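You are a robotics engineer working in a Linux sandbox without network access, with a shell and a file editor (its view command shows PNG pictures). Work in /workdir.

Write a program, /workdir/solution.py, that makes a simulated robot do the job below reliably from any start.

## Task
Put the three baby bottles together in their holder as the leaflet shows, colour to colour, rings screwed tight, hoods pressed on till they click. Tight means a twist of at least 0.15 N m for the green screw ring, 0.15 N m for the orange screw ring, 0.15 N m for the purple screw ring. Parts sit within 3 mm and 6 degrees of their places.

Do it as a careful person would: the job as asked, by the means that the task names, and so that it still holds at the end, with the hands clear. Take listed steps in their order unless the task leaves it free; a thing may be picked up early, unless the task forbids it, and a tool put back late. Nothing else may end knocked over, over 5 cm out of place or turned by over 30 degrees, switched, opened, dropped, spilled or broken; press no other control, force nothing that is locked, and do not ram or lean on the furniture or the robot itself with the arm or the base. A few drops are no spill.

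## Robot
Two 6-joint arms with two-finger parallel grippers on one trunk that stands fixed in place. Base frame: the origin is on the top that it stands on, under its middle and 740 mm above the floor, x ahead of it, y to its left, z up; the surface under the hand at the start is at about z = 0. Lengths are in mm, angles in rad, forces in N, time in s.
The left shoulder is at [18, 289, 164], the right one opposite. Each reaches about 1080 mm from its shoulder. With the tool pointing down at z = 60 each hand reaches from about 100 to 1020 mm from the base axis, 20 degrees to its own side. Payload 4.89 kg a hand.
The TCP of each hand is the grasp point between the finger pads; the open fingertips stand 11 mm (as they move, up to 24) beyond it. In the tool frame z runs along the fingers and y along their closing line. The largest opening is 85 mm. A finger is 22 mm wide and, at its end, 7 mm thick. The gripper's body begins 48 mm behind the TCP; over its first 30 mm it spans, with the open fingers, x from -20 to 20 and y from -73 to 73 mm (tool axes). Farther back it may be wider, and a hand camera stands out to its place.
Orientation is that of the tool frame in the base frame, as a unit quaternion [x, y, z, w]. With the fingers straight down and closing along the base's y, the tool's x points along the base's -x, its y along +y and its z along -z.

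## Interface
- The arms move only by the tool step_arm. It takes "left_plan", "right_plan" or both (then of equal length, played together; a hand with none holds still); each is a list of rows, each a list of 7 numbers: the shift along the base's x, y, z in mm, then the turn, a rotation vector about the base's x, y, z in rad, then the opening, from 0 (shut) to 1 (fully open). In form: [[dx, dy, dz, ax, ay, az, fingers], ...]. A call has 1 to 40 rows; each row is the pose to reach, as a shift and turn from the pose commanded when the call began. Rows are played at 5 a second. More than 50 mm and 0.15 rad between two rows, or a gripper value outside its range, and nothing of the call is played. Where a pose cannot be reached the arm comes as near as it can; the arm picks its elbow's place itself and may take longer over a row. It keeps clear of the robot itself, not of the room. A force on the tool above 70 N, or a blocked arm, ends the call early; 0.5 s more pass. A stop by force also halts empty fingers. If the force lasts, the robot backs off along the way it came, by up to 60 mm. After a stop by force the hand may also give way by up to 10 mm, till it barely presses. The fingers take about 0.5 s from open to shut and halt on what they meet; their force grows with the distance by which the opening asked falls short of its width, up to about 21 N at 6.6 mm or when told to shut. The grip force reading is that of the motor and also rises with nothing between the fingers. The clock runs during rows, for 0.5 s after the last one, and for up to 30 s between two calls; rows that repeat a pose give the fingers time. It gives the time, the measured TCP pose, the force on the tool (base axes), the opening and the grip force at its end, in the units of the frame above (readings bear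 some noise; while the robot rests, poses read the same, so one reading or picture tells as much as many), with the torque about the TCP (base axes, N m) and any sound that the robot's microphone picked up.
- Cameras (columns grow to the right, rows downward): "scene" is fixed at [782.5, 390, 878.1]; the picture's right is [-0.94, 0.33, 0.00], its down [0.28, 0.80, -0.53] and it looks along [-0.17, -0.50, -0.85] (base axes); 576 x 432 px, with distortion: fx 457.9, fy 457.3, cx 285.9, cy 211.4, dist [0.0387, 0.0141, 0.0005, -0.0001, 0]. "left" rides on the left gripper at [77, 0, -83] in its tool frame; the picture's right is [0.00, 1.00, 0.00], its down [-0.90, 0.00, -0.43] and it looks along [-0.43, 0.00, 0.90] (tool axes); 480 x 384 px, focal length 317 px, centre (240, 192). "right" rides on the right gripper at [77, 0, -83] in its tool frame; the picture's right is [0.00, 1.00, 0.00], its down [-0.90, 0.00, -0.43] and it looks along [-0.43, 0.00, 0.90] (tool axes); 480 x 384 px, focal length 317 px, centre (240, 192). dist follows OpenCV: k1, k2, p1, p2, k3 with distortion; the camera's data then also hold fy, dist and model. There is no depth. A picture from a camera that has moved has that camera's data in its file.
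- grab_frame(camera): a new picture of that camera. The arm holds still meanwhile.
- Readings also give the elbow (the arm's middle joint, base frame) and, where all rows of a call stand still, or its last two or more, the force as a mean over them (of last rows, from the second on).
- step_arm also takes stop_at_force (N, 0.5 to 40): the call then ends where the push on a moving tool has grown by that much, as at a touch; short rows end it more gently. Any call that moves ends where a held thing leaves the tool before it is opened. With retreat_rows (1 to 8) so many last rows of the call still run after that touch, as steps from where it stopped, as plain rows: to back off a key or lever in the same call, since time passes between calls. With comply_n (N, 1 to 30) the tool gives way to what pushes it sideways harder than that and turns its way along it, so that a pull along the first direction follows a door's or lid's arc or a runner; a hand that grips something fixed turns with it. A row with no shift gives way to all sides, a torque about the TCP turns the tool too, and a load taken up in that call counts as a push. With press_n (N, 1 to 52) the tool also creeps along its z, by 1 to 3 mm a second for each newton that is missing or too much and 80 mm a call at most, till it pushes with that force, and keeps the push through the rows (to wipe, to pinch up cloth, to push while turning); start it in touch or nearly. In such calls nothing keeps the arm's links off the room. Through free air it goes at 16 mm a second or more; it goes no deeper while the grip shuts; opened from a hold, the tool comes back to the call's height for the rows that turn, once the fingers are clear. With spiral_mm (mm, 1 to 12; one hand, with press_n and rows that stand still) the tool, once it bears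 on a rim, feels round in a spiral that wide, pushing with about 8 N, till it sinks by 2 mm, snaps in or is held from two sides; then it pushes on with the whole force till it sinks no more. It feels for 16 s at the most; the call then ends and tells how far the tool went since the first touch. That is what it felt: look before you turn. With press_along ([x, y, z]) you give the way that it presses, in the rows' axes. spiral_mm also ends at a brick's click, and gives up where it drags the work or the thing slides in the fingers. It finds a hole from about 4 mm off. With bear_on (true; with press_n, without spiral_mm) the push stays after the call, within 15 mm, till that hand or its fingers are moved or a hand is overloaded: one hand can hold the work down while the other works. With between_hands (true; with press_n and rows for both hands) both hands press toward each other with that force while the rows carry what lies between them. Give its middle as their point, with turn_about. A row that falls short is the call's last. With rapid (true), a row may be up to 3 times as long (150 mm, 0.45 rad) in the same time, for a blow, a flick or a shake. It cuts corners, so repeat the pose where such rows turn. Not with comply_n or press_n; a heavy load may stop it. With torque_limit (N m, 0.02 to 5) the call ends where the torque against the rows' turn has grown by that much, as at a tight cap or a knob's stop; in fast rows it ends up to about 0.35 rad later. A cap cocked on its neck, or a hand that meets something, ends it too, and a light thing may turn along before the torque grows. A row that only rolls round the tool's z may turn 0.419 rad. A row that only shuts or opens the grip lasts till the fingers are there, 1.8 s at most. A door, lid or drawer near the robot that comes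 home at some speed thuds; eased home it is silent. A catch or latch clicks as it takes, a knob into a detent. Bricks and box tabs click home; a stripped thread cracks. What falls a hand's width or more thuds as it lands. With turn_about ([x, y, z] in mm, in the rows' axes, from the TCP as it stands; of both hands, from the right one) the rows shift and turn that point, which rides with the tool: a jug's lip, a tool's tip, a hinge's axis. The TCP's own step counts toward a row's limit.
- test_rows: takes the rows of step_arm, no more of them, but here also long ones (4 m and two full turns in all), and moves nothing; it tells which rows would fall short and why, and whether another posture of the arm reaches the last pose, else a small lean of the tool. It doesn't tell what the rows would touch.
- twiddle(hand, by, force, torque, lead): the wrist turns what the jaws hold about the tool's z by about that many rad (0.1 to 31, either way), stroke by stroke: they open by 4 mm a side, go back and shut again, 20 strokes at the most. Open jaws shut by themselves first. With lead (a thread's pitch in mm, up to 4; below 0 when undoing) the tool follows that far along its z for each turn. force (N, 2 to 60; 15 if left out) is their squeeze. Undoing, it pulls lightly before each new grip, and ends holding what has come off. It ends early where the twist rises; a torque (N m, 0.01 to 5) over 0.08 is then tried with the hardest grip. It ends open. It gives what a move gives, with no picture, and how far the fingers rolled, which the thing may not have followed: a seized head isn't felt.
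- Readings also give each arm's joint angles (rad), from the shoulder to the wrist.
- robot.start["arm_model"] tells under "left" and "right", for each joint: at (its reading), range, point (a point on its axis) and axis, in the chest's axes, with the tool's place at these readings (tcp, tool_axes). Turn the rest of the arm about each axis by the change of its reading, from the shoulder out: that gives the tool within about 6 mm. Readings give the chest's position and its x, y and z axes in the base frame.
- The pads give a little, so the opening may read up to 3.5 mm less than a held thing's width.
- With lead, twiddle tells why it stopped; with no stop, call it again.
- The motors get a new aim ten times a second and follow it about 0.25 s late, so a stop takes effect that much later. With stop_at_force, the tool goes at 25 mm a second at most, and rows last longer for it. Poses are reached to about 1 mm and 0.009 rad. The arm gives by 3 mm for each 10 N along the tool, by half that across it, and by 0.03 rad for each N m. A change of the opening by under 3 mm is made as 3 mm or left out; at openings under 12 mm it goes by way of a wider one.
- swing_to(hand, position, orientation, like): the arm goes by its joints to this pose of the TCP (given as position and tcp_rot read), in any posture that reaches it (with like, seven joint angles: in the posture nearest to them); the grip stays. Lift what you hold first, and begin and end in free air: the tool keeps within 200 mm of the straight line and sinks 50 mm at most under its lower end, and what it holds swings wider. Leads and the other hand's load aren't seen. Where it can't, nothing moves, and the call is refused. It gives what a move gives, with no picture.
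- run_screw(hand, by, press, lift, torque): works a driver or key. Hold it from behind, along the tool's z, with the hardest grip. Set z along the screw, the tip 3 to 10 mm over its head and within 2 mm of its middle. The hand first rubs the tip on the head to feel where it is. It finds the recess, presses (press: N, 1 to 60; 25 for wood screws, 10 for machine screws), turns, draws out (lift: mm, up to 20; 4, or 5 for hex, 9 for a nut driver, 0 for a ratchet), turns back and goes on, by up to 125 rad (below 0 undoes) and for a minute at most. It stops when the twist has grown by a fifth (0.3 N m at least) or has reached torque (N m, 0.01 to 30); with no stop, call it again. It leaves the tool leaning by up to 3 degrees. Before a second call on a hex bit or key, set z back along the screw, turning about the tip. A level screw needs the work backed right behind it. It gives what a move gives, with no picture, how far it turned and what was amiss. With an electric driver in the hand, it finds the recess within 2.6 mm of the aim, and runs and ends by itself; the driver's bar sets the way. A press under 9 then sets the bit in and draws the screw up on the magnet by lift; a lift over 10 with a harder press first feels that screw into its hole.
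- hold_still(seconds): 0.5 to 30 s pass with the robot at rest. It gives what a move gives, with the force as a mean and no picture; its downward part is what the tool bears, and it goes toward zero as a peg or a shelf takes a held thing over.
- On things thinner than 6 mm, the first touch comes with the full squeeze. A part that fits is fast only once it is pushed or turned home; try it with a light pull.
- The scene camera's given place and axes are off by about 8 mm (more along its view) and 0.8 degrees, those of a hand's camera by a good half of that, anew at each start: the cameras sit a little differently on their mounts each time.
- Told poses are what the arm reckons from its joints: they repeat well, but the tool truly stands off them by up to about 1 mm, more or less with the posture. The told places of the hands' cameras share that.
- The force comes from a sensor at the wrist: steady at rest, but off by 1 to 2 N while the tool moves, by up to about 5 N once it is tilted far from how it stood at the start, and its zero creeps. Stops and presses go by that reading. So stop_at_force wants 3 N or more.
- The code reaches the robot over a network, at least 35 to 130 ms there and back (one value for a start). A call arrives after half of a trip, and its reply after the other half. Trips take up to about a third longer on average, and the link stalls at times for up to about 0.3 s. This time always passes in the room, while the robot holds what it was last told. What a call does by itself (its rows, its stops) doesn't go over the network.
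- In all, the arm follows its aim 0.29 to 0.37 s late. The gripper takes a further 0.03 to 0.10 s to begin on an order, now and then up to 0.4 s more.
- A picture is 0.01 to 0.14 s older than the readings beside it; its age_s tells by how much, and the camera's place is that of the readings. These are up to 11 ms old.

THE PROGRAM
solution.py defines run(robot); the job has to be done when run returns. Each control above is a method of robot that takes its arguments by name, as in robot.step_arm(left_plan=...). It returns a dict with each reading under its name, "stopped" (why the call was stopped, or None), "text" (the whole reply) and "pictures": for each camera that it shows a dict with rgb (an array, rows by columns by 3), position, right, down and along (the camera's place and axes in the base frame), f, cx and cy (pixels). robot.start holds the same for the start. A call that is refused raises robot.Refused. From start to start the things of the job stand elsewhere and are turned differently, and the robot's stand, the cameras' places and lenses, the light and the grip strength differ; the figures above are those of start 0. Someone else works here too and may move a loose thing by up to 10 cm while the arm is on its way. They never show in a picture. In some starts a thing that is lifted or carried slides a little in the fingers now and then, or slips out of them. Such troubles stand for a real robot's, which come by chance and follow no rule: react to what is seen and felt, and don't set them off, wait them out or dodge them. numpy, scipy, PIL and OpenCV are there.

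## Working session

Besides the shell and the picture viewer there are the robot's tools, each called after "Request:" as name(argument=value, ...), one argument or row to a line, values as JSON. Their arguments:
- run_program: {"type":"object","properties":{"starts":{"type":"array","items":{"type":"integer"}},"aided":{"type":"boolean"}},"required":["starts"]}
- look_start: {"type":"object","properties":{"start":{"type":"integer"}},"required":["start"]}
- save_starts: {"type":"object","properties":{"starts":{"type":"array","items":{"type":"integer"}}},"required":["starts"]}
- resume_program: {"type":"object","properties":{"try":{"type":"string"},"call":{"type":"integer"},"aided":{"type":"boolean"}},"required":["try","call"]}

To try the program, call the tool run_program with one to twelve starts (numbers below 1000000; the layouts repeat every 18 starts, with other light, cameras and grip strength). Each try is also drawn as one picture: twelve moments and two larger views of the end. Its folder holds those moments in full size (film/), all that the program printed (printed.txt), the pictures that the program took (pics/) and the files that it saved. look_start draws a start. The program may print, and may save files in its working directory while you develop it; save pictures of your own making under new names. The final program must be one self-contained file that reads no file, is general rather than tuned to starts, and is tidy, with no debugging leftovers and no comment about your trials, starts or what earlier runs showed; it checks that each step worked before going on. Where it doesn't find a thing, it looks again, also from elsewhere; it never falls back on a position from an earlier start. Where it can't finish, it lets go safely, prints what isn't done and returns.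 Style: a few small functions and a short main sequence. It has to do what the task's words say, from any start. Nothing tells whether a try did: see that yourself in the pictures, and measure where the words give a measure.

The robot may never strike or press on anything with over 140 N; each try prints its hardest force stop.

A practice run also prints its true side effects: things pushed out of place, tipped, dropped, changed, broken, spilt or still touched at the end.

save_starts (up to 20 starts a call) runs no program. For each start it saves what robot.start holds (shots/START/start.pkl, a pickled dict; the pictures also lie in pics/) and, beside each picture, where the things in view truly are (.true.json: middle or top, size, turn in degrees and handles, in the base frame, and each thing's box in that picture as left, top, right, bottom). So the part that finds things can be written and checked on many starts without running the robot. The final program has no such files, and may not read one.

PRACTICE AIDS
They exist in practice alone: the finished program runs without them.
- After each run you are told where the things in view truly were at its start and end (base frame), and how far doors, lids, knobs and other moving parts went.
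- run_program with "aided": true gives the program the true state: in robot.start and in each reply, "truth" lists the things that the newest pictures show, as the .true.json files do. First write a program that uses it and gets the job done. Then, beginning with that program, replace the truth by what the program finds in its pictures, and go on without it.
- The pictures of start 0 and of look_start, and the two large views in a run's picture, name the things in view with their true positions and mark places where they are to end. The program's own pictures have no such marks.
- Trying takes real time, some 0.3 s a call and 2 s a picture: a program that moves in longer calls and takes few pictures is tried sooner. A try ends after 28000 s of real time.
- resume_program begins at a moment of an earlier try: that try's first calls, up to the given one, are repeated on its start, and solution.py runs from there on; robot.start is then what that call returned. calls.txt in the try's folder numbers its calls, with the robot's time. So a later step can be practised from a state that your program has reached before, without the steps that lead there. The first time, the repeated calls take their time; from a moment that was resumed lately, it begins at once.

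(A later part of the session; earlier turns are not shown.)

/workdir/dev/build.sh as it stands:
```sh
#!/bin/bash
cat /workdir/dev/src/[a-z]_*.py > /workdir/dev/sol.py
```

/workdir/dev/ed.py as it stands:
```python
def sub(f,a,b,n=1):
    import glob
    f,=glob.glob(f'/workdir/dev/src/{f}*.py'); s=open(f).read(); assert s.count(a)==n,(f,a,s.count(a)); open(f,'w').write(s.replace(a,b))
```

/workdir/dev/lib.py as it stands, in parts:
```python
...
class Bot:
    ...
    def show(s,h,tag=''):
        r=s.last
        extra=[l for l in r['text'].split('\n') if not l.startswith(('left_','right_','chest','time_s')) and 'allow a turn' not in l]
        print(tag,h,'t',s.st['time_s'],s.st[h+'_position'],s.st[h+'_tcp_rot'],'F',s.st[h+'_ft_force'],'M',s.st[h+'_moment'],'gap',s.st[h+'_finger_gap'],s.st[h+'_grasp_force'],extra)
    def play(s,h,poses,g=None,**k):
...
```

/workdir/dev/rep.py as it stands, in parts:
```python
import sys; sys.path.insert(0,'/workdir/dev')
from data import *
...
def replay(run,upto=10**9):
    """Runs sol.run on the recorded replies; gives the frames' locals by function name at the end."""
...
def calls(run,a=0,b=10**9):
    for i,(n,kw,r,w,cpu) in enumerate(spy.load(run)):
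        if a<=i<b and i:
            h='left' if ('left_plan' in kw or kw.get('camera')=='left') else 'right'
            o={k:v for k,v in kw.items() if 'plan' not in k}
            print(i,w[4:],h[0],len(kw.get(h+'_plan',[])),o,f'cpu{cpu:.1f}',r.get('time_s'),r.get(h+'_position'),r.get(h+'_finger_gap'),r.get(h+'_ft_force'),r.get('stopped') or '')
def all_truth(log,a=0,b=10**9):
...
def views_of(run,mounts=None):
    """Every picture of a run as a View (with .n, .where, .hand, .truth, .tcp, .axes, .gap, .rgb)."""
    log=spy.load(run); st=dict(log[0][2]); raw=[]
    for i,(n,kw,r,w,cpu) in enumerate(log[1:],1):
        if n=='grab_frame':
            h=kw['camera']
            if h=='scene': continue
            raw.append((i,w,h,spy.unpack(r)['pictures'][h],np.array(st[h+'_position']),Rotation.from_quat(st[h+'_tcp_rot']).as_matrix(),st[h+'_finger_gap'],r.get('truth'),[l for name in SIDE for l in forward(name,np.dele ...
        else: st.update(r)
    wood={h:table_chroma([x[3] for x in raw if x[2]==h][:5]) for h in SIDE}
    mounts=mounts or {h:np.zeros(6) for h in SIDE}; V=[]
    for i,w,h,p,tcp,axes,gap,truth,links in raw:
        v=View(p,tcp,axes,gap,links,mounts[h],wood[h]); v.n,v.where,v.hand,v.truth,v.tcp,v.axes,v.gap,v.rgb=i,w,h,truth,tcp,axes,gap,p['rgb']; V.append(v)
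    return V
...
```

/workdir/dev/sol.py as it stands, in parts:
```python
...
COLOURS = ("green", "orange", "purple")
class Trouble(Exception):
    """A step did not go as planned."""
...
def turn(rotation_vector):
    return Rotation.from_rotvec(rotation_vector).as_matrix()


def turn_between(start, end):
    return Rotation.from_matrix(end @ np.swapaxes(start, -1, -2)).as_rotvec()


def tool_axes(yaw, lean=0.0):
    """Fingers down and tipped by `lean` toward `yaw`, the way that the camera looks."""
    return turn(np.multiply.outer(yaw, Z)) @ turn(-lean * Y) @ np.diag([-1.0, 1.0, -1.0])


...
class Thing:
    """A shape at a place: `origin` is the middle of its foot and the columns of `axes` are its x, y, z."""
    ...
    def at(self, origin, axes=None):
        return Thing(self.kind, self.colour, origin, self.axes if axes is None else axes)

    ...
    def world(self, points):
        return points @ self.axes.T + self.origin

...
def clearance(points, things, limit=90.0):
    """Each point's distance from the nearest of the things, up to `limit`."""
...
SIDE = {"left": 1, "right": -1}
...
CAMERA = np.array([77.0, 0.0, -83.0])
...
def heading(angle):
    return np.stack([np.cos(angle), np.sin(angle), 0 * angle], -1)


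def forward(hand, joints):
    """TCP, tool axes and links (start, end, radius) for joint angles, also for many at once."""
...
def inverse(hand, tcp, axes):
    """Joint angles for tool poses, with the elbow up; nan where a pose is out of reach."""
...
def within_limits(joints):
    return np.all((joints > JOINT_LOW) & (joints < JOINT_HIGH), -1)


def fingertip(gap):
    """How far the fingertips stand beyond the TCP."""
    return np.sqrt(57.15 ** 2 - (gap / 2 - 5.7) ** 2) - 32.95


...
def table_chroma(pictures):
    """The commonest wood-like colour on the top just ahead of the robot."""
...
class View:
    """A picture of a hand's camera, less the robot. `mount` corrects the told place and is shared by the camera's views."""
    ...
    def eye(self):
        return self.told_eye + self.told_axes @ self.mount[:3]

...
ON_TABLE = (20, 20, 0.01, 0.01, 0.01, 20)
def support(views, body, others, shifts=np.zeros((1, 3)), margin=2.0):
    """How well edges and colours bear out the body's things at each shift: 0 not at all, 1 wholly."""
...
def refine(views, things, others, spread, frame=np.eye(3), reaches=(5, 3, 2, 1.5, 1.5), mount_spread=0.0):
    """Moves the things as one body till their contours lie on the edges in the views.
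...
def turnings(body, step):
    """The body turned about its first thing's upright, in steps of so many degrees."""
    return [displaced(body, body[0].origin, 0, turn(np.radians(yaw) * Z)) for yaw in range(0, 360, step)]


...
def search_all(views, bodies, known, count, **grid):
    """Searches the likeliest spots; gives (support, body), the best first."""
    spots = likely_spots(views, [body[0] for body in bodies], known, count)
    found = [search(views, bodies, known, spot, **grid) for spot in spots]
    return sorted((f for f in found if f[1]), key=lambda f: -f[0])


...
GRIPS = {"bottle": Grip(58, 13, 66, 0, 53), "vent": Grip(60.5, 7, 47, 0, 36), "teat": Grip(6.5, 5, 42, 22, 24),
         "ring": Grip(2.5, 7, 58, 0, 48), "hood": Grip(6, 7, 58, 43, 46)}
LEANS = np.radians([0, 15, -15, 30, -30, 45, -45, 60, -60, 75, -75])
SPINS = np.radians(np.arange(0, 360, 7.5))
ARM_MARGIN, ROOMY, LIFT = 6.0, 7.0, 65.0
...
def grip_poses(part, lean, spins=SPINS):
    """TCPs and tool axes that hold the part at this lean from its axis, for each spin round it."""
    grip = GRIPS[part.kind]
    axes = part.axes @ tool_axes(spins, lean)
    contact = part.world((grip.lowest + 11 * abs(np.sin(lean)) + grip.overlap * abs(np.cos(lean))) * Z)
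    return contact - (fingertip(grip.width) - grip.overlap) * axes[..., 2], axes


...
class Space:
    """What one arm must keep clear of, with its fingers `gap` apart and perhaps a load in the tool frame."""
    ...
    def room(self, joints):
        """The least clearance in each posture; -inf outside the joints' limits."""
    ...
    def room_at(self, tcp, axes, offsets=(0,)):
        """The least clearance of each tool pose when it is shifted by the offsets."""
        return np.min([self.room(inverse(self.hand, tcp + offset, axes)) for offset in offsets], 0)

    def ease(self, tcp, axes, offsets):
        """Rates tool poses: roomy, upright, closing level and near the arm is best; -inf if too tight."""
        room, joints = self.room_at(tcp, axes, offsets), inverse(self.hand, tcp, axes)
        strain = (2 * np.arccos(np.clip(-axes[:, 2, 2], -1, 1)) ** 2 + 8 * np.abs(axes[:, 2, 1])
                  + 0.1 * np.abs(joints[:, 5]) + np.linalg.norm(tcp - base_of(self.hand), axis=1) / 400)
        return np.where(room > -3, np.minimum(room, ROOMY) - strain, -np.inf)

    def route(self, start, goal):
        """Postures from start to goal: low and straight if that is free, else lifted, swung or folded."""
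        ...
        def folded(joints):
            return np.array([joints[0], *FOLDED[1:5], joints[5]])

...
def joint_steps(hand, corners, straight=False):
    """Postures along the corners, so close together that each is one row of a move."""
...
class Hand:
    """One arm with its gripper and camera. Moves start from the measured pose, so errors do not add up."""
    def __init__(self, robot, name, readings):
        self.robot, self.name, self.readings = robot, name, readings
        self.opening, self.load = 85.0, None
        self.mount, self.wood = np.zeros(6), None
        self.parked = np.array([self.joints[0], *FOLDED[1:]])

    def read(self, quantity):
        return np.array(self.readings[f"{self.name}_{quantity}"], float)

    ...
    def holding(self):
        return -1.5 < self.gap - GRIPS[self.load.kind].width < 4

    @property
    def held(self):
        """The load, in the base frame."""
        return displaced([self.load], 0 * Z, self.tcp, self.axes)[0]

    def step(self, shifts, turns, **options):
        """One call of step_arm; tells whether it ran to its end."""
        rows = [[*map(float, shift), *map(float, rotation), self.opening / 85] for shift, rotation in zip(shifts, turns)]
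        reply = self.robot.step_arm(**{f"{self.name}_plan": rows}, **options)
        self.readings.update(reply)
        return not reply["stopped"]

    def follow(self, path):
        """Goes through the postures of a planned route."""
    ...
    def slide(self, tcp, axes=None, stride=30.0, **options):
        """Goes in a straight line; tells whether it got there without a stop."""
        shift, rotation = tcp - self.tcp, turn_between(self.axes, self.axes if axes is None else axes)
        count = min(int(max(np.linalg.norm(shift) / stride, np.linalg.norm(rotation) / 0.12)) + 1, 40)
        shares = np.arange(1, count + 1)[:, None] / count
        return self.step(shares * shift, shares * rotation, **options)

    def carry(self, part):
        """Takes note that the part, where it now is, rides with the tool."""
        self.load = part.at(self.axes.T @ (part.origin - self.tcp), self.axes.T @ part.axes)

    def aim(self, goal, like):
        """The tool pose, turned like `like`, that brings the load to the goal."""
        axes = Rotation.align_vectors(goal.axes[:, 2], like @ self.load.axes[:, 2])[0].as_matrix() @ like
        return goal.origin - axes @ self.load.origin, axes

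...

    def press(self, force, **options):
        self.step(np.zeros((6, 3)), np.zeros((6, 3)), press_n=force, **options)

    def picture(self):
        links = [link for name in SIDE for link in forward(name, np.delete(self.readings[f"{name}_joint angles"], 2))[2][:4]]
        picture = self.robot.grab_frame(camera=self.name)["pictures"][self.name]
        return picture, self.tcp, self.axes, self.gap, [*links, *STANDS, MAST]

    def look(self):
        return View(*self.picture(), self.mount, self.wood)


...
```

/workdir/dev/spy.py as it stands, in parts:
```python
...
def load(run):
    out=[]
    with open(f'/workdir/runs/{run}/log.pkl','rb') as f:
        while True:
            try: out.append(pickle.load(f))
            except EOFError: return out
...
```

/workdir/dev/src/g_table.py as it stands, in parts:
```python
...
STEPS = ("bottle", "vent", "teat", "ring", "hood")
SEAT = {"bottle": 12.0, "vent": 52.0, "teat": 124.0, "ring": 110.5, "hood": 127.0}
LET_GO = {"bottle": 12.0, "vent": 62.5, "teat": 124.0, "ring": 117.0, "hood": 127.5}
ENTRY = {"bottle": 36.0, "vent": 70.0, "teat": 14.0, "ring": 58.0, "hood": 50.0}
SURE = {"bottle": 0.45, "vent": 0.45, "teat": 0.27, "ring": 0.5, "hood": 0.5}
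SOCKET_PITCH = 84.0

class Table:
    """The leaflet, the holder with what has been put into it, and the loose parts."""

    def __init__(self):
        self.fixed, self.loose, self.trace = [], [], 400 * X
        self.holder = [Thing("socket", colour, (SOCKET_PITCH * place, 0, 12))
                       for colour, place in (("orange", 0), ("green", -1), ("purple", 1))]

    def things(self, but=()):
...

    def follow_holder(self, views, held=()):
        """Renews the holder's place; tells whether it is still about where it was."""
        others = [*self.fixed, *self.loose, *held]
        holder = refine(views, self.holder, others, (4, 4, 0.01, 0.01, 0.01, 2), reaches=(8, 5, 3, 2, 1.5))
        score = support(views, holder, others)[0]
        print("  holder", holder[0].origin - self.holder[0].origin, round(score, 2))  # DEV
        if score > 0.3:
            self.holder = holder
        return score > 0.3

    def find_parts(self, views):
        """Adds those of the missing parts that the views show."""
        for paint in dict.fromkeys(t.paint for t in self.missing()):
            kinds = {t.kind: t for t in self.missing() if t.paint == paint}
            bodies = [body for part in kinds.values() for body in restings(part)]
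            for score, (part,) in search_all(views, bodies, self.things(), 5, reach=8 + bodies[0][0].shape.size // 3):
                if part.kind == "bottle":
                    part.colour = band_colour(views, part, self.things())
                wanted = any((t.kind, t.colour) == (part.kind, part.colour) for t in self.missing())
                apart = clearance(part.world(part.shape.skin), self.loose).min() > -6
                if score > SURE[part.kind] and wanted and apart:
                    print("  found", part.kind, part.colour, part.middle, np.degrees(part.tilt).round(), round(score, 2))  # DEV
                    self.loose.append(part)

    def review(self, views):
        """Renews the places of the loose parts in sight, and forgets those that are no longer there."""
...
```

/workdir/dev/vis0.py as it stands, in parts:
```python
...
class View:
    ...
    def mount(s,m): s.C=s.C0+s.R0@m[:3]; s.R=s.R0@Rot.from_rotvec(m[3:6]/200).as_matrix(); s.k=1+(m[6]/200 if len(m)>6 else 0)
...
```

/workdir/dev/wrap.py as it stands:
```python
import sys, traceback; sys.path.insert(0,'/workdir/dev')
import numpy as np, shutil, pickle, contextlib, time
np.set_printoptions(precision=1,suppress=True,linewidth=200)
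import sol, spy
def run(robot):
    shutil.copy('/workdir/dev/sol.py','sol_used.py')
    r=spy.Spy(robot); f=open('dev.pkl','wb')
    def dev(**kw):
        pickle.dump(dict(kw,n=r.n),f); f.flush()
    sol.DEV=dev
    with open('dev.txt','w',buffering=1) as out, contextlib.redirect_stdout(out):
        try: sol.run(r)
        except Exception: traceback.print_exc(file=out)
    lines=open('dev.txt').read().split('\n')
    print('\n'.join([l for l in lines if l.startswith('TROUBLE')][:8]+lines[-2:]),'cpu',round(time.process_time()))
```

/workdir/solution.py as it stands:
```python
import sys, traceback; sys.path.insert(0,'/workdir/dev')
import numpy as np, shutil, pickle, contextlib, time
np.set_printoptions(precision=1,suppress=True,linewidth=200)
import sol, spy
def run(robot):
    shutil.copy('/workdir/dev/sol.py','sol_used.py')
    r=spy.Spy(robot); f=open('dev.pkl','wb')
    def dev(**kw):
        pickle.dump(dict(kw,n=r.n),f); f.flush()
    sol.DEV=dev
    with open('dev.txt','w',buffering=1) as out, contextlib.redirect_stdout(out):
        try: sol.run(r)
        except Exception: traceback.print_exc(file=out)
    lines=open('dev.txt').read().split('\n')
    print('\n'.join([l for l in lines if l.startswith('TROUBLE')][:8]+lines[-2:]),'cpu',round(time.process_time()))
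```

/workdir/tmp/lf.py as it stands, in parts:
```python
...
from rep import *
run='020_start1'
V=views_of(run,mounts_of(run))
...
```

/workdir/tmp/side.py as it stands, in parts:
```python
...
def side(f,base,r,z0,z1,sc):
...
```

```bash
cd /workdir; cp -r dev/src tmp/src_020; cat > tmp/e.py <<'E'
import sys; sys.path.insert(0,'/workdir/dev')
from ed import sub
# hand
sub('f','''        self.opening, self.load = 85.0, None
''','''        self.opening, self.load, self.source = 85.0, None, None
''')
sub('f','''        return -1.5 < self.gap - GRIPS[self.load.kind].width < 4
''','''        return self.load is not None and self.grips(GRIPS[self.load.kind].width)
''')
sub('f','''    def step(self, shifts, turns, **options):''','''    def grips(self, width):
        return abs(self.gap - width) < 3 and self.read("grasp_force") > 1.5

    def step(self, shifts, turns, **options):''')
sub('f','''        reply = self.robot.step_arm(**{f"{self.name}_plan": rows}, **options)
        self.readings.update(reply)
        return not reply["stopped"]
''','''        try:
            self.readings.update(self.robot.step_arm(**{f"{self.name}_plan": rows}, **options))
        except self.robot.Refused as refusal:
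            raise Trouble(refusal) from refusal
        return not self.readings["stopped"]
''')
sub('f','''        self.load = part.at(self.axes.T @ (part.origin - self.tcp), self.axes.T @ part.axes)
''','''        self.load = part.at(self.axes.T @ (part.origin - self.tcp) * [1, 0, 1], self.axes.T @ part.axes)
        self.source = part, self.axes
''')
sub('f','''    def press(self, force, **options):
        self.step(np.zeros((6, 3)), np.zeros((6, 3)), press_n=force, **options)
''','''    def press(self, force):
        self.step(np.zeros((6, 3)), np.zeros((6, 3)), press_n=force)
''')
# table
s=open('/workdir/dev/src/g_table.py').read()
a=s.index('class Table:'); b=s.index('    def follow_holder')
s=s[:a]+'''def own_colour(kind, colour):
    """Vents and teats fit any bottle."""
    return None if kind in ("vent", "teat") else colour


class Table:
    """The leaflet, the holder with what has been put into it, and the loose parts."""

    def __init__(self):
        self.fixed, self.loose, self.fastened, self.trace = [], [], set(), 400 * X
        self.holder = [Thing("socket", colour, (SOCKET_PITCH * place, 0, 12))
                       for colour, place in (("orange", 0), ("green", -1), ("purple", 1))]

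    def things(self, but=()):
        plate = Thing("plate", None, self.holder[0].origin * [1, 1, 0], self.holder[0].axes)
        return [t for t in (*self.fixed, plate, *self.holder, *self.loose) if t not in but]

    def stack(self, colour):
        return [t for t in self.holder if t.colour == colour]

    def open_colours(self, kind):
        return [c for c in COLOURS if kind not in [t.kind for t in self.stack(c)]]

    def places(self, part):
        """The part as it is to be let go on each of the stacks that are ready for it."""
        stacks = [self.stack(colour) for colour in COLOURS if part.colour in (colour, None)]
        return [Thing(part.kind, stack[0].colour, [*stack[0].origin[:2], LET_GO[part.kind]])
                for stack in stacks if len(stack) == STEPS.index(part.kind) + 1]

    def unfastened(self):
        return [t for t in self.holder if t.kind in ("ring", "hood") and (t.kind, t.colour) not in self.fastened]

    def undone(self):
        return ([f"fasten the {t.colour} {t.kind}" for t in self.unfastened()]
                + [f"fit the {colour} {kind}" for kind in STEPS for colour in self.open_colours(kind)])

    def missing(self):
        """The parts that are neither in the holder nor known to be on the table."""
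        lacking = collections.Counter((k, own_colour(k, colour)) for k in STEPS for colour in self.open_colours(k))
        lacking.subtract((t.kind, t.colour) for t in self.loose)
        return [Thing(kind, colour) for kind, colour in lacking.elements()]

    def find_leaflet(self, views):
        found = search_all(views, turnings([Thing("leaflet", None)], 6), [], 2, reach=192, step=12)
        if not found or found[0][0] < 0.35:
            raise Trouble("the leaflet's stand is not to be seen")
        board = found[0][1][0]
        self.fixed = [board, Thing("ribs", None, board.origin, board.axes)]

    def find_holder(self, views):
        found = search_all(views, turnings(self.holder, 6), self.fixed, 2, reach=16)
        if not found or found[0][0] < 0.35:
            raise Trouble("the holder is not to be seen")
        self.holder = found[0][1]

'''+s[b:]
open('/workdir/dev/src/g_table.py','w').write(s)
sub('g','''    def follow_holder(self, views, held=()):
        """Renews the holder's place; tells whether it is still about where it was."""
        others = [*self.fixed, *self.loose, *held]
''','''    def follow_holder(self, views):
        """Renews the holder's place; tells whether it is still about where it was."""
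        others = [*self.fixed, *self.loose]
''')
sub('g','''                apart = clearance(part.world(part.shape.skin), self.loose).min() > -6
''','''                apart = all(np.linalg.norm(part.middle - t.middle) > 15 for t in self.loose)
''')
sub('g','''                if score > SURE[part.kind] and wanted and apart:''','''                apart &= clearance(part.world(part.shape.skin), self.loose).min() > -6
                if score > SURE[part.kind] and wanted and apart:''')
E
python tmp/e.py
cat > dev/src/h_cell.py <<'E'


# ---------------------------------------------------------------- moving and looking

class Cell:
    """Both arms and the table. One arm works at a time; the other waits folded."""

    def __init__(self, robot):
        readings = dict(robot.start)
        self.hands = [Hand(robot, name, readings) for name in SIDE]
        self.table, self.surveys, self.surveyed = Table(), itertools.cycle((0.0, 0.25, -0.2)), False

    def other(self, hand):
        return self.hands[hand is self.hands[0]]

    def nearest(self, point):
        return self.hands[int(point[1] < -60)]

    def space(self, hand, gap=None, but=()):
        """What the hand must keep clear of while the other arm is parked."""
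        other = self.other(hand)
        tcp, axes, links = forward(other.name, other.parked)
        arm = [*links, (tcp - 95 * axes[:, 2], tcp - 20 * axes[:, 2], 105)]
        return Space(hand.name, self.table.things(but), arm, hand.gap if gap is None else gap, hand.load)

    def park(self, hand):
        if np.abs(hand.joints - hand.parked).max() > 0.1:
            hand.follow(self.space(hand).route(hand.joints, hand.parked))

    def go(self, hand, tcp, axes):
        """Takes the tool to a pose by a free way, after the other arm has made room."""
        self.park(self.other(hand))
        hand.follow(self.space(hand).route(hand.joints, inverse(hand.name, tcp, axes)))

    def inspect(self, hand, point, like, distance):
        """A view of the point from a free place, with the tool as nearly as may be turned like `like`."""
        axes = np.concatenate([[like], *(tool_axes(SPINS[::3], lean) for lean in LEANS[[0, 3, 4]])])
        costs = np.linalg.norm(turn_between(like, axes), axis=1)
        options = sorted(itertools.product(range(len(axes)), (0, 40, 90, 150, 220)), key=lambda o: costs[o[0]] + o[1] / 250)
        space = self.space(hand)
        for batch in np.array_split(options, 12):
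            turned, depth = axes[batch[:, 0]], distance + batch[:, 1:]
            tcp = point - (52 - 0.3 * depth) * turned[..., 0] - depth * turned[..., 2]
            sight = np.linspace(point, tcp + turned @ CAMERA, 20, axis=1)[:, 5:]
            free = (space.room_at(tcp, turned) > 8) & (clearance(sight, self.table.fixed).min(1) > 15)
            if free.any():
                self.go(hand, tcp[free.argmax()], turned[free.argmax()])
                return hand.look()
        raise Trouble(f"the {hand.name} camera cannot get a view")

    def two_views(self, hand, point, distance, apart):
        """Views of the point with the fingers down, so many rad apart."""
        yaw = np.arctan2(-hand.axes[0, 1], hand.axes[1, 1])
        second = yaw - np.copysign(apart, hand.joints[5] * SIDE[hand.name])
        return [self.inspect(hand, point, tool_axes(angle), distance) for angle in (yaw, second)]

    def look_round(self, hand, ahead):
        """Lifts the hand without swinging the arm and takes pictures all round the wrist."""
        high, pictures = np.array([hand.parked[0], ahead - 0.12, 1.42 - ahead, 1.3, np.pi / 2, 0.0]), []
        for roll in (-2.6, -1.3, 0.0, 1.3, 2.6):
            hand.follow(joint_steps(hand.name, [hand.joints, high + roll * np.eye(6)[5]]))
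            pictures.append(hand.picture())
        hand.follow(joint_steps(hand.name, [hand.joints, hand.parked]))
        hand.wood = table_chroma([picture[0] for picture in pictures])
        return [View(*picture, hand.mount, hand.wood) for picture in pictures]

    def survey(self):
        """Looks round from high up, each time from elsewhere, corrects the cameras on the holder and finds the parts."""
        table, ahead = self.table, next(self.surveys)
        for hand in self.hands if table.fixed else ():
            self.park(hand)
        views = {hand: self.look_round(hand, ahead) for hand in self.hands}
        table.find_leaflet(sum(views.values(), []))
        table.find_holder(sum(views.values(), []))
        for hand in self.hands:
            views[hand] += [self.inspect(hand, table.holder[0].middle, tool_axes(yaw), distance)
                            for yaw, distance in ((2.7, 260), (1.5, 160), (0, 200), (-1.5, 200), (-2.6, 160))]
            table.holder = refine(views[hand], table.holder, table.fixed, ON_TABLE,
                                  reaches=(14, 10, 6, 4, 3, 2, 1.5, 1.5), mount_spread=5.0)
            print("mount", hand.name, hand.mount, table.holder[0].origin)  # DEV
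        table.find_leaflet(sum(views.values(), []))
        table.find_parts(sum(views.values(), []))
        self.surveyed = True

    def look_for_missing(self):
        """Looks in the open places, then all over the table outward from where a part was last known."""
        table, trace = self.table, self.table.trace * [1, 1, 0]
        for part in table.missing():
            for goal in table.places(part):
                with contextlib.suppress(Trouble):
                    self.verify(self.nearest(goal.origin), goal)
        spots = [np.array([x, y, 0.0]) for x in (150, 380, 610) for y in (-390, -130, 130, 390)]
        for spot in [trace, *sorted(spots, key=lambda s: np.linalg.norm(s - trace))]:
            if table.missing():
                print("look", spot, [(t.kind, t.colour) for t in table.missing()])  # DEV
                with contextlib.suppress(Trouble):
                    table.review(self.two_views(self.nearest(spot), spot, 230, 2.8))
        for part in table.missing():
            raise Trouble(f"a {part.kind} is nowhere to be seen")

    def sight(self, hand, colour, like):
        """Measures the top of a stack with the hand that is to work there, for the arms reckon a little differently."""
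        table = self.table
        views = [self.inspect(hand, table.stack(colour)[-1].middle, like, 100)]
        if not table.follow_holder(views):
            table.find_holder(self.two_views(hand, table.holder[0].origin, 300, 2.8))
            raise Trouble("the holder has been moved")
        body = [t for t in table.stack(colour)[-2:] if t.kind != "bottle"]
        return refine(views, body, table.things(but=body), (1, 1, 0.01, 0.01, 0.01, 0.01), reaches=(4, 2, 1.5))[-1].top

    def verify(self, hand, goal):
        """Checks from two sides that a part sits where it was let go, and adds it to its stack if it does."""
        table, kind = self.table, goal.kind
        part = goal.at([*goal.origin[:2], SEAT["vent"] if kind == "vent" else goal.origin[2]])
        table.holder.append(part)
        try:
            views = self.two_views(hand, part.top, 90, 1.5)
        finally:
            table.holder.remove(part)
        seen = refine(views, part.pieces, table.things(), (3, 3, 2, 4, 4, 0.01), reaches=(8, 5, 3, 2, 1.5))
        score, off = support(views, seen, table.things())[0], np.linalg.norm(seen[0].middle - part.middle)
        print("  verify", kind, seen[0].middle - part.middle, np.degrees(seen[0].tilt).round(1), round(score, 2))  # DEV
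        if score > SURE[kind] and off < 7 and seen[0].tilt < np.radians(12):
            return table.holder.append(part)
        if score > SURE[kind]:
            table.loose.append(Thing(kind, own_colour(kind, goal.colour), seen[0].origin, seen[0].axes))
        raise Trouble(f"the {kind} does not sit in its place")
E
cat > dev/src/i_job.py <<'E'


# ---------------------------------------------------------------- fitting a part

Plan = collections.namedtuple("Plan", "hand part goal lean pick_spin place_spin")
NUDGES = [0 * Z, *1.6 * heading(np.radians([90, 270, 0, 180])), *3.0 * heading(np.radians([45, 225, 135, 315]))]


def pick_ease(cell, hand, part, lean, spins=SPINS):
    tcp, axes = grip_poses(part, lean, spins)
    space = cell.space(hand, GRIPS[part.kind].opened, but=[part])
    return space.ease(tcp, axes, (0, -25 * axes[..., 2], -70 * axes[..., 2], LIFT * Z))


def choose(cell, kind):
    """The easiest way to take one of the loose parts of this kind to an open place."""
    table, best, plan = cell.table, -np.inf, None

    @functools.cache
    def place_ease(hand, colour, lean):
        space = cell.space(hand, GRIPS[kind].opened, but=table.stack(colour))
        return space.ease(*grip_poses(*table.places(Thing(kind, colour)), lean), (0, (ENTRY[kind] + 10) * Z))

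    for lean, hand, part in itertools.product(LEANS, cell.hands, [t for t in table.loose if t.kind == kind]):
        if best > 2 * ROOMY - 4 - 2 * lean ** 2:
            break
        picking = pick_ease(cell, hand, part, lean)
        for goal in table.places(part) if picking.max() + ROOMY > best else ():
            placing = place_ease(hand, goal.colour, lean)
            if picking.max() + placing.max() > best:
                best = picking.max() + placing.max()
                plan = Plan(hand, part, goal, lean, SPINS[picking.argmax()], SPINS[placing.argmax()])
    if not plan:
        raise Trouble(f"no free grip on a {kind}")
    print("plan", kind, plan.goal.colour, plan.hand.name, plan.part.middle, np.degrees([plan.part.tilt, *plan[3:]]).round(), round(best, 1))  # DEV
    return plan


def grip_pose(cell, plan, view):
    """The planned grip on the part as the view shows it."""
    cell.table.review([view])
    hand, part = plan.hand, plan.part
    if part not in cell.table.loose or pick_ease(cell, hand, part, plan.lean, np.array([plan.pick_spin])) == -np.inf:
        raise Trouble(f"things at the {part.kind} are not where they were")
    return grip_poses(part, plan.lean, plan.pick_spin)


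def pick(cell, plan):
    hand, part, grip = plan.hand, plan.part, GRIPS[plan.part.kind]
    like = grip_poses(part, plan.lean, plan.pick_spin)[1]
    tcp, axes = grip_pose(cell, plan, cell.inspect(hand, part.middle, like, 130))
    cell.go(hand, tcp - 70 * axes[:, 2], axes)
    tcp, axes = grip_pose(cell, plan, hand.look())
    hand.slide(tcp - 55 * axes[:, 2], axes)
    if hand.slide(tcp, axes, 5, stop_at_force=8):
        hand.grip(grip.closed)
    print("  gripped", hand.gap, hand.read("grasp_force"))  # DEV
    if not hand.grips(grip.width):
        hand.grip(grip.opened)
        hand.slide(tcp - 70 * axes[:, 2], axes)
        raise Trouble(f"the fingers did not close on the {part.kind}")
    cell.table.loose.remove(part)
    hand.carry(part)
    hand.slide(hand.tcp + LIFT * Z, stride=15)
    check_load(hand, hand.look())


def check_load(hand, view):
    """Makes sure that the part is in the fingers, and takes note if it has slid."""
    DEV(what="load", hand=hand.name, mount=hand.mount.copy(), load=(hand.load.kind, hand.load.colour, hand.load.origin.copy(), hand.load.axes.copy()))  # DEV
    if not hand.holding:
        print("  gap", hand.gap, hand.read("grasp_force"))  # DEV
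        raise Trouble(f"the {hand.load.kind} has left the fingers")
    print("  load", hand.gap, hand.read("grasp_force"), support([view], hand.held.pieces, []))  # DEV


def lower(hand, tcp, axes):
    """Lowers the load gently to the pose, or till it meets something; tells how far short it stays."""
    if hand.tcp[2] < tcp[2] + 15 or hand.slide(tcp + 12 * Z, axes, 5, stop_at_force=6):
        hand.slide(tcp - 1 * Z, axes, 2, stop_at_force=5)
    print("  lowered", hand.tcp - tcp, hand.read("ft_force"))  # DEV
    return hand.tcp[2] - tcp[2]


def let_go(hand, rise):
    hand.grip(GRIPS[hand.load.kind].opened)
    hand.load = None
    hand.slide(hand.tcp + rise * Z, stride=15)


def place(cell, hand, goal, like):
    """Sets the load on its stack; where it catches on a rim, tries again a little to each side."""
    table, short = cell.table, ENTRY[goal.kind] - 5
    tcp, axes = hand.aim(goal, like)
    cell.go(hand, tcp + (short + 15) * Z, axes)
    view = hand.look()
    check_load(hand, view)
    if support([view], table.holder, [*table.fixed, *table.loose, hand.held]) < 0.3:
        raise Trouble("the holder is not where it was")
    tcp, axes = hand.aim(goal, like)
    for nudge in NUDGES:
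        hand.slide(tcp + nudge + (short + 5) * Z, axes)
        short = lower(hand, tcp + nudge, axes)
        if short < 2.5:
            return let_go(hand, ENTRY[goal.kind] + 10)
    hand.slide(tcp + (ENTRY[goal.kind] + 10) * Z, axes, 10)
    raise Trouble(f"the {goal.kind} does not go into its place")


def fit(cell, kind):
    """Takes one part of the kind to its place."""
    plan = choose(cell, kind)
    hand, goal = plan.hand, plan.goal
    like = grip_poses(goal, plan.lean, plan.place_spin)[1]
    hand.grip(GRIPS[kind].opened)
    goal.origin[:2] = cell.sight(hand, goal.colour, like if kind != "vent" else tool_axes(plan.place_spin))[:2]
    pick(cell, plan)
    place(cell, hand, goal, like)
    cell.table.trace = goal.origin
    cell.verify(hand, goal)


def free_hands(cell):
    """Puts what a hand still holds back where it came from."""
    for hand in cell.hands:
        if hand.holding:
            tcp, axes = hand.aim(*hand.source)
            cell.go(hand, tcp + LIFT * Z, axes)
            lower(hand, tcp, axes)
            let_go(hand, LIFT)
            cell.table.loose.append(hand.source[0])
        elif hand.load:
            cell.table.trace, hand.load = hand.tcp, None


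# ---------------------------------------------------------------- fastening

RING_STEP, RING_SHOULDER, RING_CLEAR = 42.0, 16.0, 54.0
TIGHT, LAST_TURN = 0.2, 0.8


def widest_sweep(cell, tcp, colour):
    """The hand that can turn farthest clockwise about the upright through tcp, its first axes and the angle."""
    best = 0, None
    for hand in sorted(cell.hands, key=lambda h: np.abs(h.joints - h.parked).max() < 0.1):
        joints = np.tile(inverse(hand.name, tcp, tool_axes(0.0)), (59, 1))
        joints[:, 5] = SIDE[hand.name] * np.linspace(2.9, -2.9, 59)
        if within_limits(joints).all():
            axes = forward(hand.name, joints)[1]
            free = cell.space(hand, RING_CLEAR, cell.table.stack(colour)).room_at(tcp, axes, (-8 * Z, 60 * Z)) > 0
            for start, stop in np.flatnonzero(np.diff(np.r_[0, free, 0])).reshape(-1, 2):
                if stop - start > best[0]:
                    best = stop - start, (hand, axes[start], (stop - start - 1) * 0.1)
    if best[0] < 15:
        raise Trouble("no room for the hand over the bottle")
    return best[1]


def grip_ring(hand, tcp, axes):
    """Shuts the fingers on the ring's narrow upper step, with their tips on the shoulder under it."""
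    for _ in range(4):
        hand.slide(tcp, axes, 5, stop_at_force=8)
        hand.grip(0)
        print("  ring grip", hand.tcp - tcp, hand.gap, hand.read("ft_force"))  # DEV
        if hand.grips(RING_STEP):
            return
        tcp = tcp + np.copysign(2, hand.gap - RING_STEP) * Z
        hand.grip(RING_CLEAR)
    raise Trouble("the fingers do not close on the ring")


def stroke(hand, angle):
    """Turns the ring clockwise, at last under a push that keeps the bottle still; gives its sinking and the twist."""
    idle = hand.read("moment")[2]
    hand.press(15)
    height = hand.tcp[2]
    hand.roll(LAST_TURN - angle, 0.2, press_n=15, torque_limit=0.3)
    sunk, twist = height - hand.tcp[2], hand.read("moment")[2] - idle
    print("  stroke", height, hand.tcp, round(twist, 2), hand.read("ft_force"))  # DEV
    if twist > 0.06 or sunk < 0.3 * (angle - LAST_TURN):
        hand.press(50)
        limit = max(0.33 - (hand.read("moment")[2] - idle), 0.05)
        free = hand.roll(-LAST_TURN, 0.04, press_n=50, torque_limit=float(limit))
        twist = max(hand.read("moment")[2] - idle, 0 if free else limit)
        print("  tight", hand.tcp, limit, free, round(hand.read("moment")[2] - idle, 2), hand.read("ft_force"))  # DEV
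    return sunk, twist


def screw(cell, ring):
    """Runs the ring down, stroke by stroke, till it is on its seat and takes the twist."""
    above = RING_SHOULDER + fingertip(RING_STEP)
    tcp, seated = ring.world(above * Z), SEAT["ring"] + above
    hand, first, sweep = widest_sweep(cell, tcp, ring.colour)
    hand.grip(RING_CLEAR)
    tcp[:2] = cell.sight(hand, ring.colour, first)[:2]
    cell.go(hand, tcp + 60 * Z, first)
    start = hand.joints[5]
    for _ in range(int(20 / (sweep - LAST_TURN)) + 2):
        grip_ring(hand, tcp, first)
        sunk, twist = stroke(hand, sweep)
        tight = twist > TIGHT and hand.tcp[2] < seated + 2 and hand.grips(RING_STEP)
        tcp[2] = seated if tight else max(tcp[2] - sunk, seated)
        cell.table.stack(ring.colour)[-1].origin[2] = tcp[2] - above
        hand.grip(RING_CLEAR)
        hand.slide(tcp + (70 if tight else 12) * Z)
        if tight:
            return cell.table.fastened.add(("ring", ring.colour))
        hand.roll(SIDE[hand.name] * (start - hand.joints[5]), 0.4)
    raise Trouble(f"the {ring.colour} ring does not get tight")


def click(cell, hood):
    """Presses the hood home with the shut fingers."""
    tcp = hood.top + fingertip(0) * Z
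    hand, first, sweep = widest_sweep(cell, tcp, hood.colour)
    axes = turn(-sweep / 2 * Z) @ first
    hand.grip(0)
    tcp[:2] = cell.sight(hand, hood.colour, axes)[:2]
    cell.go(hand, tcp + 25 * Z, axes)
    hand.slide(tcp - 3 * Z, axes, 3, stop_at_force=5)
    print("  touch", hand.tcp - tcp)  # DEV
    for force in (20, 35, 50):
        hand.press(force)
        print("  click", force, hand.tcp - tcp, hand.read("ft_force"), "heard" in hand.readings["text"])  # DEV
        if "snap" in hand.readings["text"]:
            break
    home = abs(hand.tcp[2] - tcp[2] + 0.5) < 2 and hand.read("ft_force")[2] > 12
    hand.slide(tcp + 70 * Z)
    if not home:
        raise Trouble(f"the {hood.colour} hood does not go home")
    cell.table.fastened.add(("hood", hood.colour))


# ---------------------------------------------------------------- the job

PATIENCE = 5


def next_step(cell):
    """Does the first thing that is still to be done, in the leaflet's order."""
    table = cell.table
    if not cell.surveyed:
        return cell.survey()
    for part in table.unfastened():
        return (screw if part.kind == "ring" else click)(cell, part)
    if table.missing():
        return cell.look_for_missing()
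    return fit(cell, next(kind for kind in STEPS if table.open_colours(kind)))


def DEV(**kw): pass  # DEV


def run(robot):
    cell, troubles = Cell(robot), collections.Counter()
    while cell.table.undone() and max(troubles.values(), default=0) < PATIENCE:
        try:
            free_hands(cell)
            next_step(cell)
        except Trouble as trouble:
            print("TROUBLE", trouble)  # DEV
            troubles[str(trouble)] += 1
    with contextlib.suppress(Trouble):
        free_hands(cell)
        for hand in cell.hands:
            cell.park(hand)
    if cell.table.undone():
        print(f"Stopped, as {troubles.most_common(1)[0][0]}. Not done: {', '.join(cell.table.undone())}.")
    else:
        print("All three bottles are put together.")
E
dev/build.sh; python - <<'E'
import sys; sys.path.insert(0,'/workdir/dev')
from rep import *
R,L=replay('020_start1',330)
E
```

```text
mount left [ 0.68  4.35  2.68 -0.94 -1.85  1.19] [ 501.69 -112.39   12.  ]
mount right [ 3.17  0.92 -4.9  -0.04  0.   -0.92] [ 503.33 -112.35   12.  ]
  found bottle green [651.71 252.15  55.  ] 0.0 0.8
  found bottle orange [ 666.6  -254.95   55.  ] 0.0 0.79
  found bottle purple [ 667.34 -410.23   55.  ] 0.0 0.78
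  found vent None [670.05  90.37  11.82] 79.0 0.8
  found vent None [573.33 242.49  11.82] 79.0 0.8
  found vent None [613.2  136.59  11.82] 79.0 0.77
  found teat None [462.29 105.65  22.  ] 0.0 0.58
  found teat None [ 671.19 -328.63   22.  ] 0.0 0.57
  found teat None [ 587.81 -329.46   22.  ] 0.0 0.53
  found ring green [540.22 110.46  11.  ] 0.0 0.89
  found hood green [495.03 229.7   23.  ] 0.0 0.89
  found hood orange [474.8  170.17  23.  ] 0.0 0.86
  found ring orange [540.04 169.95  11.  ] 0.0 0.84
  found hood purple [434.89 229.74  23.  ] 0.0 0.91
  found ring purple [380.4  116.49  11.  ] 0.0 0.89
plan bottle green left [651.71 252.15  55.  ] [  0.   0.   0. 330.] 10.8
  holder [-1.84  0.   -0.  ] 0.88
  gripped 53.5 42.5
  load 53.5 42.3 [0.71]
  load 53.5 43.1 [0.59]
  lowered [-0.72  0.13 -0.2 ] [-0.1  0.3  3.7]
  verify bottle [-0.54  0.96  2.18] 0.1 0.7
plan bottle orange right [ 666.6  -254.95   55.  ] [ 0.  0.  0. 22.] 11.0
  holder [1.78 0.01 0.  ] 0.88
  gripped 54.0 42.6
  load 54.0 42.7 [0.76]
  load 54.0 42.8 [0.63]
  lowered [-0.09 -0.49  0.3 ] [ 1.5 -0.2  2.6]
  verify bottle [ 0.08 -1.08  1.69] 0.2 0.73
plan bottle purple right [ 667.34 -410.23   55.  ] [  0.  15. 300.  15.] 10.3
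  holder [-0.2   0.15  0.  ] 0.86
  gripped 54.0 42.5
  load 54.0 42.5 [0.74]
  load 54.0 42.8 [0.64]
  lowered [ 0.48 -0.2   0.2 ] [-0.4  0.2  2.8]
  verify bottle [ 0.03 -0.81  1.42] 0.3 0.76
plan vent green left [612.27 136.19  11.82] [ 79.  45.   0. 330.] 8.8
  holder [-1.47 -0.23  0.  ] 0.75
  gripped 36.0 42.6
  load 36.0 43.3 [0.82]
  load 36.0 42.6 [0.71]
  lowered [ 0.39  0.02 -0.98] [-0.6  3.4  2.5]
  verify vent [-0.32 -1.16  1.65] 3.4 0.9
plan vent orange left [669.03  91.78  11.82] [ 79.  45.   0. 315.] 8.5
  holder [-0.19  0.02  0.  ] 0.76
  gripped 36.0 42.7
  load 36.0 42.9 [0.83]
  load 36.0 42.9 [0.8]
  lowered [-0.1  -0.41 -0.89] [0.5 2.8 2.2]
  verify vent [ 2.3  -0.28  1.9 ] 2.8 0.9
plan vent purple right [573.33 242.49  11.82] [ 79.  75.   0. 285.] 6.8
  holder [ 3.13 -0.6  -0.  ] 0.8
  gripped 36.0 42.4
  load 36.0 42.5 [0.77]
  load 36.0 43.4 [0.65]
  lowered [ 0.27  0.51 -0.4 ] [-0.5 -2.9  0.6]
  verify vent [ 2.02 -0.31  1.64] 4.2 0.87
plan teat green left [462.78 104.36  22.  ] [  0.   0. 308. 330.] 11.0
TROUBLE the right arm fell short
plan teat green left [462.78 104.36  22.  ] [  0.   0. 308. 330.] 11.0
ended: End(204, 'step_arm') at call 204
```

```bash
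cd /workdir; cat > tmp/t.py <<'E'
import sys; sys.path.insert(0,'/workdir/dev')
from rep import *
import contextlib, io
with contextlib.redirect_stdout(io.StringIO()): R,L=replay('020_start1',56)
cell=L['run']['cell']; tab=cell.table
for k in STEPS[:4]:
    for c in COLOURS:
        g,=tab.places(Thing(k,c)); tab.holder.append(g.at([*g.origin[:2],52 if k=='vent' else g.origin[2]]))
tab.loose=[t for t in tab.loose if t.kind=='hood']
class Fake:
    class Refused(Exception): pass
    turned=0
    def step_arm(s,left_plan=None,right_plan=None,**o):
        h=cell.hands[left_plan is None]; rows=np.array(left_plan or right_plan); n=h.name
        d=np.diff(np.vstack([np.zeros(6),rows[:,:6]]),axis=0)
        rr=Rotation.from_rotvec(np.vstack([np.zeros(3),rows[:,3:6]])); dr=(rr[1:]*rr[:-1].inv()).magnitude()
        assert len(rows)<=40 and np.linalg.norm(d[:,:3],axis=1).max()<=50 and dr.max()<=.419,(len(rows),dr.max())
        tcp=h.tcp+rows[-1,:3]; ax=turn(rows[-1,3:6])@h.axes; gap=max(rows[-1,6]*85,42 if tcp[2]<160 else 0); M=0
        if 'press_n' in o and gap==42:
            a=-rows[-1,5]; s.turned+=a; tcp[2]=max(tcp[2]-a*4/6.28,148.5); M=o['press_n']*.007 if tcp[2]<=148.5 and a else 0
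        if 'press_n' in o and gap==0: tcp[2]=196.3
        assert within_limits(inverse(n,tcp,ax))
        return {n+'_position':tcp,n+'_tcp_rot':Rotation.from_matrix(ax).as_quat(),n+'_finger_gap':gap,n+'_grasp_force':40,n+'_moment':[0,0,M],n+'_ft_force':[0,0,o.get('press_n',0)],'stopped':None,'text':''}
for h in cell.hands: h.robot=Fake()
cell.sight=lambda hand,colour,like: tab.stack(colour)[-1].top
print(tab.undone())
sol.next_step(cell)
g,=tab.places(Thing('hood','green')); tab.holder.append(g); sol.click(cell,g); print(tab.undone())
E
python tmp/t.py; cmp dev/wrap.py solution.py
```

```text
['fasten the green ring', 'fasten the orange ring', 'fasten the purple ring', 'fit the green hood', 'fit the orange hood', 'fit the purple hood']
  ring grip [0. 0. 0.] 42.0 [0. 0. 0.]
  stroke 155.11389470424336 [532.03 -33.41 151.93] 0.0 [ 0.  0. 15.]
  ring grip [0. 0. 0.] 42.0 [0. 0. 0.]
  stroke 151.92918132844719 [532.03 -33.41 148.74] 0.0 [ 0.  0. 15.]
  ring grip [0. 0. 0.] 42.0 [0. 0. 0.]
  stroke 148.744467952651 [532.03 -33.41 148.5 ] 0.1 [ 0.  0. 15.]
  tight [532.03 -33.41 148.5 ] 0.33 True 0.35 [ 0.  0. 50.]
  touch [ 0.  0. -3.]
  click 20 [ 0.    0.   -1.12] [ 0.  0. 20.] False
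  click 35 [ 0.    0.   -1.12] [ 0.  0. 35.] False
  click 50 [ 0.    0.   -1.12] [ 0.  0. 50.] False
['fasten the orange ring', 'fasten the purple ring', 'fit the orange hood', 'fit the purple hood']
```

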